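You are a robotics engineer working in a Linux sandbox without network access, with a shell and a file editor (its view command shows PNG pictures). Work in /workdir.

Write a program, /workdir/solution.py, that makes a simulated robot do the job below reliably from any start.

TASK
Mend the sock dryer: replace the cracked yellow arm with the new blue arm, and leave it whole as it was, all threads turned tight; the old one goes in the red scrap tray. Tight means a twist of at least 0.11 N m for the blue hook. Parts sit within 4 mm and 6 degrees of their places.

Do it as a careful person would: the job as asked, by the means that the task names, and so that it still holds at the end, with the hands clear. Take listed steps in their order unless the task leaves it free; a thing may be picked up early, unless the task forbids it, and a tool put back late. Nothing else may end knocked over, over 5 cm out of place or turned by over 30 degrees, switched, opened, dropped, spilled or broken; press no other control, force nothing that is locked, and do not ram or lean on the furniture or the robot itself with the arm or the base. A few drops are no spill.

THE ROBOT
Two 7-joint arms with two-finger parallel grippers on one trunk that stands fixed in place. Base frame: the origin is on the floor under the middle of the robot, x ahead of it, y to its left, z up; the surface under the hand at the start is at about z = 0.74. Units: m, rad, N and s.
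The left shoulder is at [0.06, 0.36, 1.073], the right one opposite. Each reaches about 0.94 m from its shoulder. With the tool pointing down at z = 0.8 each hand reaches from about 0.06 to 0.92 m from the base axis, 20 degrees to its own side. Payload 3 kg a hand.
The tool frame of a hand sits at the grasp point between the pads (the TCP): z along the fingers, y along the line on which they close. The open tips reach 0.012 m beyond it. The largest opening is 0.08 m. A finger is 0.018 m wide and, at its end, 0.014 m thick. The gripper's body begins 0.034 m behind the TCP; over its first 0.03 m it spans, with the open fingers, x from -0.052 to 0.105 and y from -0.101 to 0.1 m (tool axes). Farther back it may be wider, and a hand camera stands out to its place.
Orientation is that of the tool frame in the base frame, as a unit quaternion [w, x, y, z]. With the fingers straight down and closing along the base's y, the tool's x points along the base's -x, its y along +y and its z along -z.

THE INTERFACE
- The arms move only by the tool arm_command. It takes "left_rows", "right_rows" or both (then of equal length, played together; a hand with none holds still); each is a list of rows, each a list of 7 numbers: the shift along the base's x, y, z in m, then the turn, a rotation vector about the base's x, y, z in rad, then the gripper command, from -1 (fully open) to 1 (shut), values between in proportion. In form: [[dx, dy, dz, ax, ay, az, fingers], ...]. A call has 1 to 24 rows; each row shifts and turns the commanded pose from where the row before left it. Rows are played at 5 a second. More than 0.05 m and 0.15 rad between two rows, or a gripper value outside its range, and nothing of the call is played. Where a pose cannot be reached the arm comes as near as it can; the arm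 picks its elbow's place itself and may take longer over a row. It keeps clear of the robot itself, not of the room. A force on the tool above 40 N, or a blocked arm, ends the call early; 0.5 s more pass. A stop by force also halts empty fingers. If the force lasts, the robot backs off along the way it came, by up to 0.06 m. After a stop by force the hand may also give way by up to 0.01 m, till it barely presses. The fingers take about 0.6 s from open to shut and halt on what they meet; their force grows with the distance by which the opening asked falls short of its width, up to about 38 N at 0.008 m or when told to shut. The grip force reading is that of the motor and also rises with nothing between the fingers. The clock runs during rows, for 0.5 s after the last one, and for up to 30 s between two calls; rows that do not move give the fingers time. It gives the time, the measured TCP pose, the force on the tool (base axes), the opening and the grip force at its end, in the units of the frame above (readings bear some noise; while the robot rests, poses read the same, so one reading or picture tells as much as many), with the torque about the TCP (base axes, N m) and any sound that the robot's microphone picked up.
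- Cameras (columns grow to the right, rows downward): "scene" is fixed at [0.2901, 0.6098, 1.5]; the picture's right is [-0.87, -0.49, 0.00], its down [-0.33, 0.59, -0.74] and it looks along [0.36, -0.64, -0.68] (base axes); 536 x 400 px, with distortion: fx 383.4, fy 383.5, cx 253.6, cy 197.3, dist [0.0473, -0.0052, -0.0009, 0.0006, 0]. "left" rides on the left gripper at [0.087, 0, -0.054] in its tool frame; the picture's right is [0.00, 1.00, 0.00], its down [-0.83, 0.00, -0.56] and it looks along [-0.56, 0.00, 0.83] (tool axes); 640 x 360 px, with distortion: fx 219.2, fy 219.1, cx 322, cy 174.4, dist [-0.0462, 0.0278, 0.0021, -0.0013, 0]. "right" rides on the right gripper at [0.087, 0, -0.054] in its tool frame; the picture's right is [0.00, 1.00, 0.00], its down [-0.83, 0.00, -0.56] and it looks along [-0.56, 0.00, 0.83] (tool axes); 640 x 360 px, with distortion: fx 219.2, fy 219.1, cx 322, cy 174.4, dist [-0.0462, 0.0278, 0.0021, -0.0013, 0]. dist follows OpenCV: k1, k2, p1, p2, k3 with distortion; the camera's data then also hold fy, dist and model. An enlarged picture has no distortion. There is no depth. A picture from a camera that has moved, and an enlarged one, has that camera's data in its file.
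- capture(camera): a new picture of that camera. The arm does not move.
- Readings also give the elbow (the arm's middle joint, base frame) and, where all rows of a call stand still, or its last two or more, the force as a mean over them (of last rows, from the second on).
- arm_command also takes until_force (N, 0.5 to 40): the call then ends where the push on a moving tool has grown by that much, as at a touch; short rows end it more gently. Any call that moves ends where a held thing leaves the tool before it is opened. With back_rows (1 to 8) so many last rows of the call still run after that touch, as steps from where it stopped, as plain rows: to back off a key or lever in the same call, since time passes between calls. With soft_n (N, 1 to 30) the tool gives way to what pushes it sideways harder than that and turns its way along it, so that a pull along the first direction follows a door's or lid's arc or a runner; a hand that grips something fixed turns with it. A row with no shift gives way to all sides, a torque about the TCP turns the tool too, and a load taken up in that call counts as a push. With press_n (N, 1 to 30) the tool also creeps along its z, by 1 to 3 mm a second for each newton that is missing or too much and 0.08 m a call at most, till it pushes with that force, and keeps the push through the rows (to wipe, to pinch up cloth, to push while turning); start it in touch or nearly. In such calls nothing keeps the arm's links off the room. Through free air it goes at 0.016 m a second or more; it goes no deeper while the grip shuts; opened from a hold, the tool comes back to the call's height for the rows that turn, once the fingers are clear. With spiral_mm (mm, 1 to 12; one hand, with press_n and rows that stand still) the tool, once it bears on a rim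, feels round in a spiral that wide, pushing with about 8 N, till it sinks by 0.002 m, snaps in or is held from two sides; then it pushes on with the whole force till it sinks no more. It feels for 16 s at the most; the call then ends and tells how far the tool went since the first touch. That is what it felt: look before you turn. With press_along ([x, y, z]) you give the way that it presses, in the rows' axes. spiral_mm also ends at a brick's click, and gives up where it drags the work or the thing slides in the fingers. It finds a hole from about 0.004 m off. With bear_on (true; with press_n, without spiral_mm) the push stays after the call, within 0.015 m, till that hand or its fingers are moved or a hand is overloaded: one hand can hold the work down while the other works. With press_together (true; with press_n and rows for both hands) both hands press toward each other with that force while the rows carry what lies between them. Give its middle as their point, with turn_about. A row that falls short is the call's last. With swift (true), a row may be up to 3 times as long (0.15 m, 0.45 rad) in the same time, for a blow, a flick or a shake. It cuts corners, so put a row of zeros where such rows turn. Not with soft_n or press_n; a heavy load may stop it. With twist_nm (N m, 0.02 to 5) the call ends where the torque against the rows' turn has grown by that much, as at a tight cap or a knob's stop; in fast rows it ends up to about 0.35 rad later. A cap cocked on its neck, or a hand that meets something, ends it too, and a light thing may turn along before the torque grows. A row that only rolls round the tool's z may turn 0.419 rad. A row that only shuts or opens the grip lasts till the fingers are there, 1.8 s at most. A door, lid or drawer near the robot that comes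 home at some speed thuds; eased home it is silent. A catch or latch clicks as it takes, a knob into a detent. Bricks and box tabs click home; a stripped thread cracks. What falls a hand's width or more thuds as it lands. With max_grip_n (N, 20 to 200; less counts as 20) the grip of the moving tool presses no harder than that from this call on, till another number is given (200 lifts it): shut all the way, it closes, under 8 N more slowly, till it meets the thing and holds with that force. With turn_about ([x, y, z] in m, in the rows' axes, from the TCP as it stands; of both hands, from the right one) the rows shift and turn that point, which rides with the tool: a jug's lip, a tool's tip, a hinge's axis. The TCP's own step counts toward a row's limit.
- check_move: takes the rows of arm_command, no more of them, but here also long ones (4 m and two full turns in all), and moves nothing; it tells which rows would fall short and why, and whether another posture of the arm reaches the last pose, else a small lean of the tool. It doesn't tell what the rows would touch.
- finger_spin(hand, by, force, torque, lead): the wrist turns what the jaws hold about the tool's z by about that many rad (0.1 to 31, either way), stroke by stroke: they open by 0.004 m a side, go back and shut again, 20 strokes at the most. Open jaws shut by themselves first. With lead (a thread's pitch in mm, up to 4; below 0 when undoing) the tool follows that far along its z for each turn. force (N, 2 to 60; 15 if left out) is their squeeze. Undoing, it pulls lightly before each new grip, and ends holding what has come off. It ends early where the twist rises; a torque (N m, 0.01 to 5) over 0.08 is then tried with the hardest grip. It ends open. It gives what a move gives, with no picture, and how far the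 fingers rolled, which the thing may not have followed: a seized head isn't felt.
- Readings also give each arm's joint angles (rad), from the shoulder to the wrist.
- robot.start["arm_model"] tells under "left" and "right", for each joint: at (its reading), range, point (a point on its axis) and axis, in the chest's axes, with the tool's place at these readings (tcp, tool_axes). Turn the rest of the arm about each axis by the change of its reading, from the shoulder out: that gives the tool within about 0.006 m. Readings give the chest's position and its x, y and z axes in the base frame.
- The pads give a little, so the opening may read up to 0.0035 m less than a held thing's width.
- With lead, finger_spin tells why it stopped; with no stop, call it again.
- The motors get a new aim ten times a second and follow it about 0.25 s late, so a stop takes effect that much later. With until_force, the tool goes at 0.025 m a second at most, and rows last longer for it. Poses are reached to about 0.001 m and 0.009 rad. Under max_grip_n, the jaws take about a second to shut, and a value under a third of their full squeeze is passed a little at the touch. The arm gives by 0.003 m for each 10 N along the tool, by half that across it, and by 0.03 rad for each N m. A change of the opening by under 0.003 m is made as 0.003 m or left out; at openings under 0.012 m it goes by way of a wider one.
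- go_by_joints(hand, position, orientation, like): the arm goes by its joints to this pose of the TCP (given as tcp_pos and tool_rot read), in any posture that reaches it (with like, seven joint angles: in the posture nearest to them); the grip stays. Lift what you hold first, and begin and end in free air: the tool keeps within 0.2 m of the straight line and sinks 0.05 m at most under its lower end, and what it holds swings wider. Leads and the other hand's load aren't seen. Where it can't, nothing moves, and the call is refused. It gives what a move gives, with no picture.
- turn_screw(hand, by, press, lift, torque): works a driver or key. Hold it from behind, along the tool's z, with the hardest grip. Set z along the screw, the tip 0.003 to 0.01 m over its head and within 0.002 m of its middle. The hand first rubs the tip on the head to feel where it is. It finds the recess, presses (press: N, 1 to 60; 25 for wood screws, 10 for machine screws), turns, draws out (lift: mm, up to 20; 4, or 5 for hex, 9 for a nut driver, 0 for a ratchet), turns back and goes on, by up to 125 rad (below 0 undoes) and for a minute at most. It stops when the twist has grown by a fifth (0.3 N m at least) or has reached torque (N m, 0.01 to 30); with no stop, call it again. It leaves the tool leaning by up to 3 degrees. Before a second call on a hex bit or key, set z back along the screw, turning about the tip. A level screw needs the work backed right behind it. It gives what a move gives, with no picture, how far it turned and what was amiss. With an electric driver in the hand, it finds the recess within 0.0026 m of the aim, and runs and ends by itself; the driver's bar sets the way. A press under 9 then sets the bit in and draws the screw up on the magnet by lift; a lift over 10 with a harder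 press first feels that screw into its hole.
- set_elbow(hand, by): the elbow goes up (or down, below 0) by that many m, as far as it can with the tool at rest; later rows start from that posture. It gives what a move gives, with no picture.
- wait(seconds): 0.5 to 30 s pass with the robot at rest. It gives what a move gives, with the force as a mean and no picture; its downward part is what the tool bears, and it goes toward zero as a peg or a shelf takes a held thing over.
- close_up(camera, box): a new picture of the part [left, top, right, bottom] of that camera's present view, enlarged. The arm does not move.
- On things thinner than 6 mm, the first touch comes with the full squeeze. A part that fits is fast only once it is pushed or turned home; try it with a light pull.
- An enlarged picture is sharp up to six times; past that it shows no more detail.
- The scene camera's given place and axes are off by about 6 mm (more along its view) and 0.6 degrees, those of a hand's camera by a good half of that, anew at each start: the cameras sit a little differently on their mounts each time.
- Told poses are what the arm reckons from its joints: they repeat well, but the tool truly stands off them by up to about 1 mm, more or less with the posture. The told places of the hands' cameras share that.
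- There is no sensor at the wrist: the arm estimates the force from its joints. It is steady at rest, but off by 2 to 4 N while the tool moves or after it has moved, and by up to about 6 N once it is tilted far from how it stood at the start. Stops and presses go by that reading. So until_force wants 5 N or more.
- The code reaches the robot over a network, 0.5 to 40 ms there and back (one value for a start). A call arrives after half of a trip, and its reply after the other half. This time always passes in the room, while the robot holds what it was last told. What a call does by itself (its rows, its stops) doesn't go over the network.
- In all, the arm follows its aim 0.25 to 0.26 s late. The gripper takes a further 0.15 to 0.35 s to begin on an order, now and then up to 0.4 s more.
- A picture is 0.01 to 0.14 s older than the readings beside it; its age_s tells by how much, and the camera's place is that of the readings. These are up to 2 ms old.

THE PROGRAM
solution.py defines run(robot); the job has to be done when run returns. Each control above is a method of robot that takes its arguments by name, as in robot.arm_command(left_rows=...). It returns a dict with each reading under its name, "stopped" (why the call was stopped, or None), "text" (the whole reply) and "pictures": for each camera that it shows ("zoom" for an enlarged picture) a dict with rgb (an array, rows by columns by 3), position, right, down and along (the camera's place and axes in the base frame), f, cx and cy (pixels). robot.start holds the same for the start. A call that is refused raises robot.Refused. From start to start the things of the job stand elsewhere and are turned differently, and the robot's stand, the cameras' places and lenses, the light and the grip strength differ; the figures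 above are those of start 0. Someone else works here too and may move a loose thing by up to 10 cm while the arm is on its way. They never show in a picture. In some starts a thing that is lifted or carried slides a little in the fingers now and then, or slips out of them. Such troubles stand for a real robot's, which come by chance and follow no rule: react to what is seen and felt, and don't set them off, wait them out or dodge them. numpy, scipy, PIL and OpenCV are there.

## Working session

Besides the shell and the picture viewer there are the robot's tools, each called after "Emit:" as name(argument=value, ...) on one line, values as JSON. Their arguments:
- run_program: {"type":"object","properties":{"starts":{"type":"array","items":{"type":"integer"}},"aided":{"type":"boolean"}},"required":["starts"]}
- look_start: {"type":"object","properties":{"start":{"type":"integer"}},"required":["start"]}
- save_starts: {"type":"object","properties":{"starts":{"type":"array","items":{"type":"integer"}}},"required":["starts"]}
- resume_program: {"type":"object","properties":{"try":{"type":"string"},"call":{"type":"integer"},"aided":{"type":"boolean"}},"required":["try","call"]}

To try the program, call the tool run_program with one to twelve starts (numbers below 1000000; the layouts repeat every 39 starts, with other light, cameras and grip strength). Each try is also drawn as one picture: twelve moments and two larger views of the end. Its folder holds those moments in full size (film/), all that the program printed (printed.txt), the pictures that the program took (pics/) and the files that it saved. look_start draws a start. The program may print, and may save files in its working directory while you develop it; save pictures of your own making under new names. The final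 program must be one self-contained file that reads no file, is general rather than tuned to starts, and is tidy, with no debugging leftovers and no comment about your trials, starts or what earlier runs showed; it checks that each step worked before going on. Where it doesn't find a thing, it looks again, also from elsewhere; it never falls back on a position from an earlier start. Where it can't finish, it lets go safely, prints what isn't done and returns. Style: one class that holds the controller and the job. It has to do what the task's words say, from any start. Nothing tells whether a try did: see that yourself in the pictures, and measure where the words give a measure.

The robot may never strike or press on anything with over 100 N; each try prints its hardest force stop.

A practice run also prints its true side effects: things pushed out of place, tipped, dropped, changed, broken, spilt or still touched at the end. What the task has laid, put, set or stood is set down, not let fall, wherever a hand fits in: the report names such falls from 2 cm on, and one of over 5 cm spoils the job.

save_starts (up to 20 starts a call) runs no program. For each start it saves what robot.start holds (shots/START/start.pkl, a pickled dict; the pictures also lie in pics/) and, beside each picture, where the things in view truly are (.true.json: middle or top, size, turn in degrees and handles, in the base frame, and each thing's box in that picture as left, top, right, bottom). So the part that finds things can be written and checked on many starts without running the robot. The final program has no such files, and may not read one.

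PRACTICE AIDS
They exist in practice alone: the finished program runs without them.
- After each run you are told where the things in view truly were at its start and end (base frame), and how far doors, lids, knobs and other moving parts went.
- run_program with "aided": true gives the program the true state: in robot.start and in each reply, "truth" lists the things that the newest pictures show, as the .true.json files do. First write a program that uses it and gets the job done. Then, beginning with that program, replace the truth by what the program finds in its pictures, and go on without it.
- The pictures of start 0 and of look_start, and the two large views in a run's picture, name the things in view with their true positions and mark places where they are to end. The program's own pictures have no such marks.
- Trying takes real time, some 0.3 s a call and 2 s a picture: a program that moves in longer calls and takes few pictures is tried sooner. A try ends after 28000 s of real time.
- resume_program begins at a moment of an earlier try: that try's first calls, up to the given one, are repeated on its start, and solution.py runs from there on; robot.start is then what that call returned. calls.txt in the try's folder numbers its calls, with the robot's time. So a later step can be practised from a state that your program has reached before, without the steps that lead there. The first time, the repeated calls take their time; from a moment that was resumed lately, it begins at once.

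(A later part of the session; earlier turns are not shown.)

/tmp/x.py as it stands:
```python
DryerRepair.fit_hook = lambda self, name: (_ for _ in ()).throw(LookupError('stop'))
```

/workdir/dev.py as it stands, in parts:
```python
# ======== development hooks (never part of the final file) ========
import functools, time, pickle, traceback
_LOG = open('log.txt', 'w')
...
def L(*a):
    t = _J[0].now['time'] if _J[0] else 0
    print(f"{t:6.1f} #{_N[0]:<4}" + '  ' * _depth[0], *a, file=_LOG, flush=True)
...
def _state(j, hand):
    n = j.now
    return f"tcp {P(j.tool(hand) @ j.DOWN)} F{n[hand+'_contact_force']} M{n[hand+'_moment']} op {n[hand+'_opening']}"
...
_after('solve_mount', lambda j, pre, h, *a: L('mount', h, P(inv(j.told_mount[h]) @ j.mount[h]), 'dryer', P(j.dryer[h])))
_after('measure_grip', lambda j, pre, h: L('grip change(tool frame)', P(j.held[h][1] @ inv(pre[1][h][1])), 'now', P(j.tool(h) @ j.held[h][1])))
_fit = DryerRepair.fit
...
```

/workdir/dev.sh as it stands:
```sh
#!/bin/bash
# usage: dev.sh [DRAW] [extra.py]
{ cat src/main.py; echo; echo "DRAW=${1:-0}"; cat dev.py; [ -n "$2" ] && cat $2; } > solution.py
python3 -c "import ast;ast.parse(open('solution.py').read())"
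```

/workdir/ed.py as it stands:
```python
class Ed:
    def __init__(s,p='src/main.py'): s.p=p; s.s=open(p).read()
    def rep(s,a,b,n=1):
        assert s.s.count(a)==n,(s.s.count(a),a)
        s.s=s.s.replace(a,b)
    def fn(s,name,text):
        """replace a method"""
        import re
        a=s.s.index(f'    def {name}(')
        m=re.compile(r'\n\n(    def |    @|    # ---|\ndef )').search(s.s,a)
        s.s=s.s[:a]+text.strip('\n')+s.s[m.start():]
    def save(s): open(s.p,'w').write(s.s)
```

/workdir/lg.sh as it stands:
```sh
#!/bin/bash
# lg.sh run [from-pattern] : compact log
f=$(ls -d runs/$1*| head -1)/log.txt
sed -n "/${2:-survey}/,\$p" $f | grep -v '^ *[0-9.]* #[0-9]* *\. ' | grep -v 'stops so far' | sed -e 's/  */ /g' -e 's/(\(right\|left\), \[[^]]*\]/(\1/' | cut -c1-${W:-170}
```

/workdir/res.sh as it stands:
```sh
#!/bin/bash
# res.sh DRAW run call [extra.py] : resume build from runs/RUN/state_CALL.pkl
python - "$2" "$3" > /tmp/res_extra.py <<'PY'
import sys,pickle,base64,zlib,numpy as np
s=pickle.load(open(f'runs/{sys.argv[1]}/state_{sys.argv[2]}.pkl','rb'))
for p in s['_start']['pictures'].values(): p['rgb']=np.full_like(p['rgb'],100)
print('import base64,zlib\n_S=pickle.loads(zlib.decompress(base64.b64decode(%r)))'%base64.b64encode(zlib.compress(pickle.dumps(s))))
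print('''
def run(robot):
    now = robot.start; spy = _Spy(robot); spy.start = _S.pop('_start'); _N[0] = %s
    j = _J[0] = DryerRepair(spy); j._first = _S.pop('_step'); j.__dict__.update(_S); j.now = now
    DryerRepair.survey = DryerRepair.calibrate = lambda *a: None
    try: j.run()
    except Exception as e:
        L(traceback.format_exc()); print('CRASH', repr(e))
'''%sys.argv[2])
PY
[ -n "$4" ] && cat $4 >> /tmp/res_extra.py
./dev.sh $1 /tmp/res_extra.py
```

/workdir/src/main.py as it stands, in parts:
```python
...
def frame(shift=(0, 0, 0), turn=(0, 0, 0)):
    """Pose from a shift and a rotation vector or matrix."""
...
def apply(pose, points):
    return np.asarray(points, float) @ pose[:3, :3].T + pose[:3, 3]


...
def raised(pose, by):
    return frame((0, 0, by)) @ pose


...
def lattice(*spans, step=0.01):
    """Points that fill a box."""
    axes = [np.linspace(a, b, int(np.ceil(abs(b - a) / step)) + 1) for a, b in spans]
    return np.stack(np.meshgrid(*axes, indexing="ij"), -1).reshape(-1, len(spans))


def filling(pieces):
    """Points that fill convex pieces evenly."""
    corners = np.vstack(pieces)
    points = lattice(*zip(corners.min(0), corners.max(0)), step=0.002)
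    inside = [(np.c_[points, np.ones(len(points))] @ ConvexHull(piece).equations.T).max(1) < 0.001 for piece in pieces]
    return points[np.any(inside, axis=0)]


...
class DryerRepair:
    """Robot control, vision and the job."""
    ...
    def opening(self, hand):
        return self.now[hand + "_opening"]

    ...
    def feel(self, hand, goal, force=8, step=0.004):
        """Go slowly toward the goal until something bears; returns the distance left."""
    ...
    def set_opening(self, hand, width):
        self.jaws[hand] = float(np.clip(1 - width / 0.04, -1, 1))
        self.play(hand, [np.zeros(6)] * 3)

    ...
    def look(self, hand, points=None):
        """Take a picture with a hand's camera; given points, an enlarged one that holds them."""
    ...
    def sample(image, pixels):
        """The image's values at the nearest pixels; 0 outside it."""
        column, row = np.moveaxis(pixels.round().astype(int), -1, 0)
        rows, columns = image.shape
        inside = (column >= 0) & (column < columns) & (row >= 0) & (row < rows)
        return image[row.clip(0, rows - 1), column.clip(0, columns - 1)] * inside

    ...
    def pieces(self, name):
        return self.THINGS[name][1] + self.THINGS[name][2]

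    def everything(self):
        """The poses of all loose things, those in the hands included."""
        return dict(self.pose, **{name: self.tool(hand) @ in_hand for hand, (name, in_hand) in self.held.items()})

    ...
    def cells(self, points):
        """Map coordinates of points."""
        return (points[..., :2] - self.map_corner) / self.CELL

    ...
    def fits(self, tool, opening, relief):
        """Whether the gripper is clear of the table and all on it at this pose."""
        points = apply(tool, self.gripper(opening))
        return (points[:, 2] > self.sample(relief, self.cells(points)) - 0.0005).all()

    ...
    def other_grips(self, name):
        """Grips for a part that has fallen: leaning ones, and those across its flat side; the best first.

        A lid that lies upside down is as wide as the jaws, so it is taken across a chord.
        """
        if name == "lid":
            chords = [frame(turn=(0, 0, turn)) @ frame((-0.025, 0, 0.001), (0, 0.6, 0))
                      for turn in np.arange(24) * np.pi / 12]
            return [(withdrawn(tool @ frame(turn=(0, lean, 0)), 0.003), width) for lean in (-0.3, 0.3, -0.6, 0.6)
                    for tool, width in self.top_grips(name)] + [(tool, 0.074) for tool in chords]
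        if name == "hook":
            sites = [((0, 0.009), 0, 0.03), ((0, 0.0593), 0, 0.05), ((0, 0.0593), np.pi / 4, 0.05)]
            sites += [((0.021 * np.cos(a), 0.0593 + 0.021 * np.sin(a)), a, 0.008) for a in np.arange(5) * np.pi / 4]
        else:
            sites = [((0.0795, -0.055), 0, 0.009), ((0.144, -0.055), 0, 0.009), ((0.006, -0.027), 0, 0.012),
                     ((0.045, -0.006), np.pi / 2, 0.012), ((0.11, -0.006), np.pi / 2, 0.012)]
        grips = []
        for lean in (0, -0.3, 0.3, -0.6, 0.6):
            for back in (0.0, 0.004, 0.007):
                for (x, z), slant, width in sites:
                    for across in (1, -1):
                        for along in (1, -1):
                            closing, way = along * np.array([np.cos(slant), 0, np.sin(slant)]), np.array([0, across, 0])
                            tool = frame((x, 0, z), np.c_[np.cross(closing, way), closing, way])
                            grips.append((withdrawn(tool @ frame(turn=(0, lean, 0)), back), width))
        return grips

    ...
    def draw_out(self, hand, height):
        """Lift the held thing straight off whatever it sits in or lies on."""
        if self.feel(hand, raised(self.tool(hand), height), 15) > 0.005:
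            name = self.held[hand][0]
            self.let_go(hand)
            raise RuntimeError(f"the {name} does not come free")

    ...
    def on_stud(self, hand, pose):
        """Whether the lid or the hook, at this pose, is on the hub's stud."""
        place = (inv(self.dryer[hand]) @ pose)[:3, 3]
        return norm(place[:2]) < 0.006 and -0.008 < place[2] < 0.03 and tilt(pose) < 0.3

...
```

```bash
cd /workdir && cat > /tmp/e.py <<'EOF'
from ed import Ed
e=Ed()
e.rep("frame((-0.025, 0, 0.001), (0, 0.6, 0))","frame((-0.019, 0, 0.001), (0, 0.6, 0))")
e.rep("[(tool, 0.074) for tool in chords]","[(tool, 0.077) for tool in chords]")
e.rep('''        self.set_opening(hand, 0)
''','''        self.set_opening(hand, 0.071 if width > 0.071 else 0)    # a full squeeze would shoot the lid out of a chord grip
''')
e.rep('''        if hand in self.held and self.opening(hand) < 0.5 * self.width[hand]:
''','''        gone = "left the tool" in (self.now["stopped"] or "")
        if hand in self.held and (gone or self.opening(hand) < 0.5 * self.width[hand]):
''')
e.save()
EOF
./py /tmp/e.py; cat >> /tmp/x.py <<'EOF'
_follow = DryerRepair.follow
def _follow2(self, hand, poses, **o):
    if 'press_along' in o:
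        self.look(hand); r = _follow(self, hand, poses, **o); L('after', _state(self, hand)); self.look(hand); return r
    return _follow(self, hand, poses, **o)
DryerRepair.follow = _follow2
EOF
./res.sh 0 035_start15 214 /tmp/x.py
```

```text
(no output)
```

Emit:
resume_program(try="035_start15", call=214, aided=true)

```text
start 15: the program ran to its end; ended at 458 s after 66 calls; force stops 0; side effects: dryer arm old is still touched; picture: runs/039_start15/film.png
truly, at the start (base frame, m): blue arm middle [0.68, -0.245, 0.785], turned -90.0 degrees; blue arm middle [0.762, -0.197, 0.785], turned -30.0 degrees; blue arm middle [0.762, -0.103, 0.785], turned 30.0 degrees; blue arm middle [0.68, -0.056, 0.785], turned 90.0 degrees; blue arm middle [0.673, -0.48, 0.797], turned 0.0 degrees; blue arm middle [0.598, -0.197, 0.785], turned -150.0 degrees; hub lid middle [0.68, -0.15, 0.83], turned -90.0 degrees; blue hook middle [0.68, -0.15, 0.882], turned -90.0 degrees; cracked yellow arm middle [0.598, -0.103, 0.785], turned 150.0 degrees; scrap tray top [0.68, 0.19, 0.744], turned -90.0 degrees
truly, at the end (base frame, m): blue arm middle [0.68, -0.245, 0.784], turned -90.0 degrees; blue arm middle [0.762, -0.197, 0.784], turned -30.0 degrees; blue arm middle [0.762, -0.103, 0.784], turned 30.0 degrees; blue arm middle [0.68, -0.056, 0.784], turned 90.0 degrees; blue arm middle [0.598, -0.103, 0.785], turned 150.0 degrees; blue arm middle [0.598, -0.197, 0.784], turned -150.0 degrees; hub lid middle [0.639, -0.313, 0.749], turned 55.0 degrees; blue hook middle [0.621, -0.226, 0.783], turned -72.0 degrees; cracked yellow arm middle [0.51, 0.022, 0.975], turned -17.0 degrees; scrap tray top [0.68, 0.19, 0.744], turned -90.0 degrees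; red scrap tray middle [0.68, 0.19, 0.755], turned -90.0 degrees
Trouble: the lid slipped out of the right hand.
solution.py:1825: UserWarning: Gimbal lock detected. Setting third angle to zero since it is not possible to uniquely determine all angles.
  if isinstance(x, (tuple, list)): return '(' + ', '.join(F(v) for v in x) + ')' if len(x) < 7 else f'list{len(x)}'
Trouble: the fingers missed the old arm.
CRASH TypeError('<lambda>() takes 3 positional arguments but 4 were given')
```

```bash
cd /workdir && W=200 ./lg.sh 039 fit_lid | grep -v 'TRUTH blue arm\|leaflet\|TRUTH crack\|TRUTH red' | head -48
```

```text
 350.6 #215 > fit_lid(lid)
 350.6 #215 > fetch(lid, f, right)
 350.6 #215 < choose_grip() = (right, ([-0.0 -19.0 1.0 | 90.0 34.4 -0.0], 0.0770)) 
 350.6 #215 > pick_up(right, lid, ([-0.0 -19.0 1.0 | 90.0 34.4 -0.0], 0.0770))
 357.1 #219 < examine() = ([637.0 -321.1 758.1 | 174.0 -0.2 -180.0], 0.9942) 
 358.6 #221 < settle(right) = None tcp [633.3 -356.9 782.1 | -96.1 34.4 -0.2] F[-0.8, -0.7, -1.0] M[0.3, -0.08, -0.03] op 0.0799
 361.1 #222 < feel(right) = 0.0008 tcp [635.3 -339.8 756.4 | -96.1 34.4 -0.2] F[-1.5, -0.3, -1.2] M[0.0, -0.12, 0.02] op 0.0799
 365.9 #225 < feel(right, 15) = 0.0004 tcp [635.0 -339.9 771.4 | -96.4 34.2 -0.7] F[-0.5, -0.3, -1.9] M[0.29, -0.05, 0.09] op 0.0748
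 365.9 #225 > hand_over(right, f)
 365.9 #226 TRUTH hub lid [0.637, -0.321, 0.764] -118.0 180
 365.9 #226 < examine() = ([637.1 -320.6 772.6 | 174.0 -0.4 179.7], 0.9934) 
 365.9 #226 grip change(tool frame) [0.1 0.1 0.5 | -0.1 0.3 -0.2] now [637.1 -320.6 772.6 | 174.0 -0.4 179.7]
 365.9 #226 < hand_over = False 
 365.9 #226 > put_aside(right, right)
 365.9 #226 < free_place() = [563.1 -381.8 739.7 | -30.0 0.0 0.0] 
 365.9 #227 STOP stopped in row 6 (right hand): the held thing left the tool; the commanded pose is now the
 367.4 #227 ! put_aside RuntimeError('the lid slipped out of the right hand')
 367.4 #227 ! fetch RuntimeError('the lid slipped out of the right hand')
 367.4 #227 ! fit_lid RuntimeError('the lid slipped out of the right hand')
 367.4 #227 > locate(right, lid)
 367.4 #227 > hunt(right, lid, [ 0.6374 -0.3209 0.8353])
 373.4 #231 TRUTH hub lid [0.639, -0.313, 0.749] 55.0 0
 378.1 #235 < recognise() = ([639.1 -312.9 740.1 | 2.0 0.5 -0.5], 0.9141) 
 378.1 #235 < hunt = ([639.1 -312.9 740.1 | 2.0 0.5 -0.5], 0.9141) 
 378.1 #235 < is_fitted() = False 
 378.1 #235 > fit_lid(lid)
 378.1 #235 > fetch(lid, f, right)
 378.1 #235 < choose_grip() = None 
 378.1 #235 > rake_out(lid)
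 378.1 #235 < choose_grip() = (left, ([110.0 7.0 -6.0 | 0.0 0.0 90.0], 0.0120)) 
 378.1 #235 < plan_stroke() = ([509.1 -281.8 818.7 | 0.0 0.0 0.0], [471.2 -373.3 818.7 | 0.0 0.0 0.0], [595.1 -367.0 740.2 | 148.2 -0.2 0.6]) 
 378.1 #235 > locate(left, old arm)
 390.5 #238 < glance() = ([760.3 189.8 750.3 | 173.5 0.2 90.0], 0.7333) 
 390.5 #238 > fetch(old arm, f, right)
 390.5 #238 < choose_grip() = (left, ([144.0 7.0 -55.0 | 90.0 -90.0 0.0], 0.0090)) 
 390.5 #238 > pick_up(left, old arm, ([144.0 7.0 -55.0 | 90.0 -90.0 0.0], 0.0090))
 396.7 #242 < examine() = ([758.7 191.3 750.7 | 173.7 0.9 90.1], 0.5610) 
 399.0 #245 < settle(left) = None tcp [608.8 152.2 785.4 | -96.2 -0.1 0.6] F[-0.1, 0.0, 1.4] M[0.23, -0.05, -0.04] op 0.0309
 401.5 #246 < feel(left) = 0.0014 tcp [610.4 153.1 756.3 | -96.2 0.0 0.5] F[-1.2, -0.9, 1.3] M[0.24, -0.11, 0.04] op 0.0309
 407.4 #250 ! pick_up RuntimeError('the fingers missed the old arm')
 407.4 #250 ! fetch RuntimeError('the fingers missed the old arm')
 407.4 #250 > locate(left, old arm)
 412.2 #253 < glance() = ([754.8 188.6 749.3 | 172.7 0.4 89.9], 0.7391) 
 412.2 #253 > locate(left, tray)
 413.3 #255 < glance() = ([677.0 190.2 742.1 | 0.2 0.1 -0.5], 0.7652) 
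 413.3 #255 < is_scrapped() = True 
 413.3 #255 > locate(right, lid)
 418.4 #258 < glance() = ([639.4 -313.2 739.8 | 157.4 -0.3 0.6], 1.0000) 
```

```bash
cd /workdir && cat > /tmp/e.py <<'EOF'
from ed import Ed
e=Ed()
e.rep('''    def measure_grip(self''','''    def draw_clear(self, hand):
        """Lift a thing just off the table, after sliding it out if it lies partly beneath the dryer's arms."""
        name, in_hand = self.held[hand]
        tool, relief = raised(self.tool(hand), 0.002), self.relief(hand)
        roof = cv2.dilate(relief, np.ones((3, 3))) > self.table + 0.06
        points = apply(tool @ in_hand, filling(self.pieces(name)))
        outward = np.arctan2(*(points.mean(0) - self.dryer[hand][:3, 3])[1::-1])
        for way, swing in sorted(lattice((0, 0.15), (-0.09, 0.09)), key=lambda row: row[0] * (1 + 10 * abs(row[1]))):
            shift = frame(way * frame(turn=(0, 0, outward + 15 * swing))[:3, 0])
            if (not self.sample(roof, self.cells(apply(shift, points))).any()
                    and self.fits(shift @ tool, self.width[hand], relief)):
                if way:
                    self.feel(hand, shift @ tool)
                break
        self.draw_out(hand, 0.015)

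    def measure_grip(self''')
e.rep('''                if name != "hook" or not self.on_stud(hand, self.everything()[name]):
                    self.draw_out(hand, 0.045 if self.tool(hand)[2, 3] > self.table + 0.05 else 0.015)
''','''                if self.tool(hand)[2, 3] < self.table + 0.05:
                    self.draw_clear(hand)
                elif name != "hook" or not self.on_stud(hand, self.everything()[name]):
                    self.draw_out(hand, 0.045)
''')
e.rep('''        for way, swing in sorted(lattice((0, 0.15), (-0.09, 0.09)), key=lambda row: row[0] * (1 + 10 * abs(row[1]))):
            shift = frame(way * frame(turn=(0, 0, outward + 15 * swing))[:3, 0])
''','''        for shift in sorted(lattice((0, 0.15), (-0.06, 0.06), (0, 0)) * (1, 1, 0), key=lambda row: norm(row * (1, 2, 0))):
            shift = frame(apply(frame(turn=(0, 0, outward)), shift))
''')
e.rep("(0, 0)) * (1, 1, 0), key","(0, 0)), key")
e.rep('''                if way:
''','''                if shift[:3, 3].any():
''')
e.save()
EOF
./py /tmp/e.py; sed -i "s/lambda j, pre, h: L('grip change/lambda j, pre, h, *a: L('grip change/; s/^import functools, time, pickle, traceback/import functools, time, pickle, traceback, warnings; warnings.simplefilter('ignore')/" dev.py
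cat >> dev.py <<'EOF'
_so = DryerRepair.set_opening
def _so2(self, hand, width):
    _so(self, hand, width)
    if width in (0, 0.071): L('closed', self.opening(hand))
DryerRepair.set_opening = _so2
EOF
ls runs/039_start15/pics | grep png | tr '\n' ' '; W=200 ./lg.sh 039 '#258' | grep -v 'TRUTH blue arm\|leaflet\|TRUTH red' | head -30
```

```text
251_right.png 252_right.png 256_zoom.png 263_zoom.png 269_right.png 271_right.png 273_right.png 277_left.png 281_zoom.png 293_left.png 295_left.png 298_right.png 301_left.png 305_zoom.png 313_zoom.png 317_zoom.png 318_left.png 319_zoom.png 322_zoom.png  418.4 #258 < glance() = ([639.4 -313.2 739.8 | 157.4 -0.3 0.6], 1.0000) 
 418.4 #258 < choose_grip() = None 
 418.4 #258 > rake_out(lid)
 418.4 #258 < choose_grip() = (left, ([110.0 7.0 -6.0 | 0.0 0.0 90.0], 0.0120)) 
 418.4 #258 < plan_stroke() = ([509.1 -281.8 818.7 | 0.0 0.0 0.0], [474.7 -365.0 818.7 | 0.0 0.0 0.0], [599.3 -373.6 740.2 | 146.7 -0.3 0.6]) 
 418.4 #258 > locate(left, old arm)
 426.9 #261 < glance() = ([755.0 188.3 749.9 | 172.8 0.6 89.9], 0.7935) 
 426.9 #261 > fetch(old arm, f, right)
 426.9 #261 < choose_grip() = (left, ([79.5 7.0 -55.0 | -90.0 90.0 0.0], 0.0090)) 
 426.9 #261 > pick_up(left, old arm, ([79.5 7.0 -55.0 | -90.0 90.0 0.0], 0.0090))
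 433.4 #265 < examine() = ([753.4 188.2 750.6 | 172.2 0.6 90.2], 0.6873) 
 434.9 #267 < settle(left) = None tcp [666.9 144.7 786.9 | 82.6 0.3 -0.7] F[-1.5, -0.7, 0.4] M[0.05, -0.2, -0.14] op 0.0313
 437.4 #268 < feel(left) = 0.0011 tcp [666.1 144.9 756.5 | 81.8 0.1 -0.8] F[-1.4, -0.8, -0.6] M[0.2, -0.12, 0.11] op 0.0313
 442.2 #271 < feel(left, 15) = 0.0003 tcp [666.3 144.6 771.3 | 81.8 0.1 -0.8] F[-0.8, -1.0, -1.1] M[0.28, -0.1, -0.08] op 0.0119
 442.2 #271 > hand_over(left, f)
 442.2 #272 TRUTH cracked yellow arm [0.671, 0.164, 0.764] 172.0 90
 442.2 #272 < examine() = ([753.5 188.4 764.2 | 172.1 0.5 90.8], 0.7229) 
 442.2 #272 grip change(tool frame) [-0.6 -0.8 0.4 | -0.3 0.6 -0.3] now [753.5 188.4 764.2 | 172.1 0.5 90.8]
 453.9 #276 TRUTH cracked yellow arm [0.51, 0.022, 0.975] -16.0 27
 453.9 #276 < examine() = ([431.3 28.4 1005.7 | -16.5 -0.3 27.6], 0.5000) 
 453.9 #278 < examine() = ([430.4 21.0 1004.8 | -14.0 0.1 30.0], 0.5260) 
 453.9 #278 grip change(tool frame) [-1.0 0.9 0.5 | -0.1 -0.5 -0.3] now [431.3 28.4 1005.7 | -16.5 -0.3 27.6]
 458.5 #280 TRUTH cracked yellow arm [0.51, 0.022, 0.975] -17.0 27
 458.5 #280 < examine() = ([431.2 28.6 1005.4 | -16.7 -0.2 28.0], 0.8278) 
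 458.5 #280 ! hand_over TypeError('<lambda>() takes 3 positional arguments but 4 were given')
 458.5 #280 ! fetch TypeError('<lambda>() takes 3 positional arguments but 4 were given')
 458.5 #280 ! rake_out TypeError('<lambda>() takes 3 positional arguments but 4 were given')
 458.5 #280 ! fetch TypeError('<lambda>() takes 3 positional arguments but 4 were given')
 458.5 #280 ! fit_lid TypeError('<lambda>() takes 3 positional arguments but 4 were given')
 458.5 #280 Traceback (most recent call last):
```

```bash
cd /workdir && sed -i 's/((0.0795, -0.055), 0, 0.009), ((0.144, -0.055), 0, 0.009)/((0.0795, -0.055), 0, 0.012), ((0.144, -0.055), 0, 0.012)/' src/main.py && ./py /tmp/c.py 'new arm' 12 | tail -1; ./res.sh 0 035_start15 214 /tmp/x.py
```

```text
[(('new arm', 'direct'), 3), (('new arm', 'nomeet'), 1), (('new arm', 'none'), 8)]
```

Emit:
resume_program(try="035_start15", call=214, aided=true)

```text
start 15: the program ran to its end; ended at 1276 s after 582 calls; force stops 1, the hardest at 40 N; side effects: none; picture: runs/040_start15/film.png
truly, at the start (base frame, m): blue arm middle [0.68, -0.245, 0.785], turned -90.0 degrees; blue arm middle [0.762, -0.197, 0.785], turned -30.0 degrees; blue arm middle [0.762, -0.103, 0.785], turned 30.0 degrees; blue arm middle [0.68, -0.056, 0.785], turned 90.0 degrees; blue arm middle [0.673, -0.48, 0.797], turned 0.0 degrees; blue arm middle [0.598, -0.197, 0.785], turned -150.0 degrees; hub lid middle [0.68, -0.15, 0.83], turned -90.0 degrees; blue hook middle [0.68, -0.15, 0.882], turned -90.0 degrees; cracked yellow arm middle [0.598, -0.103, 0.785], turned 150.0 degrees; scrap tray top [0.68, 0.19, 0.744], turned -90.0 degrees
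truly, at the end (base frame, m): 
Trouble: the lid could not be taken the right way.
Giving up: neither hand can get at the lid. Not done: put the lid back, screw the hook tight.
```

```bash
cd /workdir && W=200 ./lg.sh 040 closed | grep -v 'TRUTH blue arm\|leaflet\|TRUTH crack\|TRUTH red' | head -44
```

```text
 363.4 #223 closed 0.0728
 365.2 #224 < feel(right) = 0.0011 tcp [623.3 -346.8 759.4 | -96.1 34.3 -0.2] F[-1.0, -0.6, -0.7] M[0.07, -0.03, -0.02] op 0.0728
 366.9 #225 < feel(right, 15) = 0.0002 tcp [623.5 -346.7 774.5 | -96.1 34.3 -0.2] F[-1.4, 0.3, -0.9] M[-0.09, -0.03, -0.07] op 0.0728
 366.9 #225 > hand_over(right, f)
 366.9 #226 TRUTH hub lid [0.626, -0.326, 0.767] -115.0 178
 366.9 #226 < examine() = ([626.0 -325.9 776.0 | 174.0 0.2 179.8], 1.0000) 
 366.9 #226 grip change(tool frame) [1.9 0.4 0.4 | -0.1 0.2 -0.3] now [626.0 -325.9 776.0 | 174.0 0.2 179.8]
 366.9 #226 < hand_over = False 
 366.9 #226 > put_aside(right, right)
 366.9 #226 < free_place() = [563.1 -381.8 739.7 | -30.0 0.0 0.0] 
 380.3 #231 TRUTH hub lid [0.517, -0.355, 0.837] 100.0 105
 380.3 #231 < examine() = ([523.8 -359.0 839.2 | 60.1 -1.2 -106.0], 0.3519) 
 380.3 #232 TRUTH hub lid [0.517, -0.354, 0.837] 100.0 106
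 380.3 #233 TRUTH hub lid [0.517, -0.354, 0.836] 100.0 105
 380.3 #233 < examine() = ([524.4 -358.5 832.1 | 61.0 -1.9 -84.2], 0.3497) 
 380.3 #233 grip change(tool frame) [0.0 0.0 0.0 | -0.0 0.0 -0.0] now [523.6 -358.8 839.5 | 60.1 -1.2 -105.7]
 380.3 #234 > put_down(right)
 383.8 #237 STOP stopped in row 13 (right hand): the force on the tool changed by as much as was asked; the
 386.9 #238 STOP stopped in row 2 (right hand): the force on the tool changed by as much as was asked; the 
 387.8 #238 < feel(right, 5) = 0.0069 tcp [517.7 -355.7 798.3 | 150.7 -40.4 -1.4] F[0.0, -0.1, -1.8] M[-0.09, 0.17, 0.1] op 0.0728
 387.8 #239 TRUTH hub lid [0.517, -0.355, 0.776] 100.0 106
 393.1 #240 after tcp [554.9 -375.9 764.9 | 150.5 -15.2 -1.0] F[-2.7, 1.2, 7.1] M[0.08, -0.02, -0.03] op 0.0717
 393.1 #241 TRUTH hub lid [0.571, -0.385, 0.75] 132.0 177
 396.6 #243 < let_go(right) = None tcp [565.4 -384.1 810.1 | 150.6 -15.5 -0.6] F[-0.4, 0.1, -2.5] M[-0.1, 0.13, 0.06] op 0.0799
 396.6 #243 < turn_over(right) = None tcp [565.4 -384.1 810.1 | 150.6 -15.5 -0.6] F[-0.4, 0.1, -2.5] M[-0.1, 0.13, 0.06] op 0.0799
 396.6 #243 > locate(right, lid)
 396.6 #243 > hunt(right, lid, [ 0.5631 -0.3818 0.7487])
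 405.5 #247 TRUTH hub lid [0.572, -0.385, 0.749] 131.0 180
 410.2 #251 < recognise() = ([572.4 -385.4 757.2 | -1.8 0.5 179.6], 1.0000) 
 410.2 #251 < hunt = ([572.4 -385.4 757.2 | -1.8 0.5 179.6], 1.0000) 
 410.2 #251 < choose_grip() = (right, ([-18.4 -4.9 1.0 | 15.0 34.4 0.0], 0.0770)) 
 410.2 #251 > pick_up(right, lid, ([-18.4 -4.9 1.0 | 15.0 34.4 0.0], 0.0770))
 420.8 #255 < examine() = ([571.9 -385.3 757.9 | -67.7 -0.2 179.4], 1.0000) 
 425.2 #261 < settle(right) = None tcp [568.0 -349.5 780.7 | 97.9 34.9 0.7] F[-0.1, 0.4, -1.6] M[0.07, 0.01, 0.0] op 0.0799
 427.7 #262 < feel(right) = 0.0006 tcp [569.5 -366.5 757.3 | 97.3 34.5 0.7] F[1.3, 0.7, -2.0] M[-0.11, -0.02, -0.18] op 0.0799
 430.8 #264 closed 0.0755
 432.5 #265 < feel(right, 15) = 0.0003 tcp [569.7 -366.6 772.1 | 97.3 34.5 0.7] F[1.0, 0.1, -2.7] M[-0.03, 0.11, -0.16] op 0.0755
 432.5 #265 > hand_over(right, f)
 432.5 #266 TRUTH hub lid [0.572, -0.385, 0.764] 131.0 180
 432.5 #266 < examine() = ([571.9 -385.4 772.7 | -68.1 -0.2 179.5], 1.0000) 
 432.5 #266 grip change(tool frame) [-0.1 0.1 -0.0 | 0.1 0.0 0.1] now [571.9 -385.4 772.7 | -68.1 -0.2 179.5]
 432.5 #266 < hand_over = False 
 432.5 #266 > put_aside(right, right)
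 432.5 #266 < free_place() = [563.1 -381.8 739.7 | -30.0 0.0 0.0] 
```

```bash
cd /workdir && wc -l src/main.py && cat final.sh dev.sh dd.sh res.sh
```

```text
1820 src/main.py
#!/bin/bash
cp src/main.py solution.py
#!/bin/bash
# usage: dev.sh [DRAW] [extra.py]
{ cat src/main.py; echo; echo "DRAW=${1:-0}"; cat dev.py; [ -n "$2" ] && cat $2; } > solution.py
python3 -c "import ast;ast.parse(open('solution.py').read())"
#!/bin/bash
# dd.sh DRAW SEED 'dict'
{ echo "SEED=$2; DROPS=$3"; cat drop.py; } > /tmp/drop_extra.py; ./dev.sh $1 /tmp/drop_extra.py
#!/bin/bash
# res.sh DRAW run call [extra.py] : resume build from runs/RUN/state_CALL.pkl
python - "$2" "$3" > /tmp/res_extra.py <<'PY'
import sys,pickle,base64,zlib,numpy as np
s=pickle.load(open(f'runs/{sys.argv[1]}/state_{sys.argv[2]}.pkl','rb'))
for p in s['_start']['pictures'].values(): p['rgb']=np.full_like(p['rgb'],100)
print('import base64,zlib\n_S=pickle.loads(zlib.decompress(base64.b64decode(%r)))'%base64.b64encode(zlib.compress(pickle.dumps(s))))
print('''
def run(robot):
    now = robot.start; spy = _Spy(robot); spy.start = _S.pop('_start'); _N[0] = %s
    j = _J[0] = DryerRepair(spy); j._first = _S.pop('_step'); j.__dict__.update(_S); j.now = now
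    DryerRepair.survey = DryerRepair.calibrate = lambda *a: None
    try: j.run()
    except Exception as e:
        L(traceback.format_exc()); print('CRASH', repr(e))
'''%sys.argv[2])
PY
[ -n "$4" ] && cat $4 >> /tmp/res_extra.py
./dev.sh $1 /tmp/res_extra.py
```

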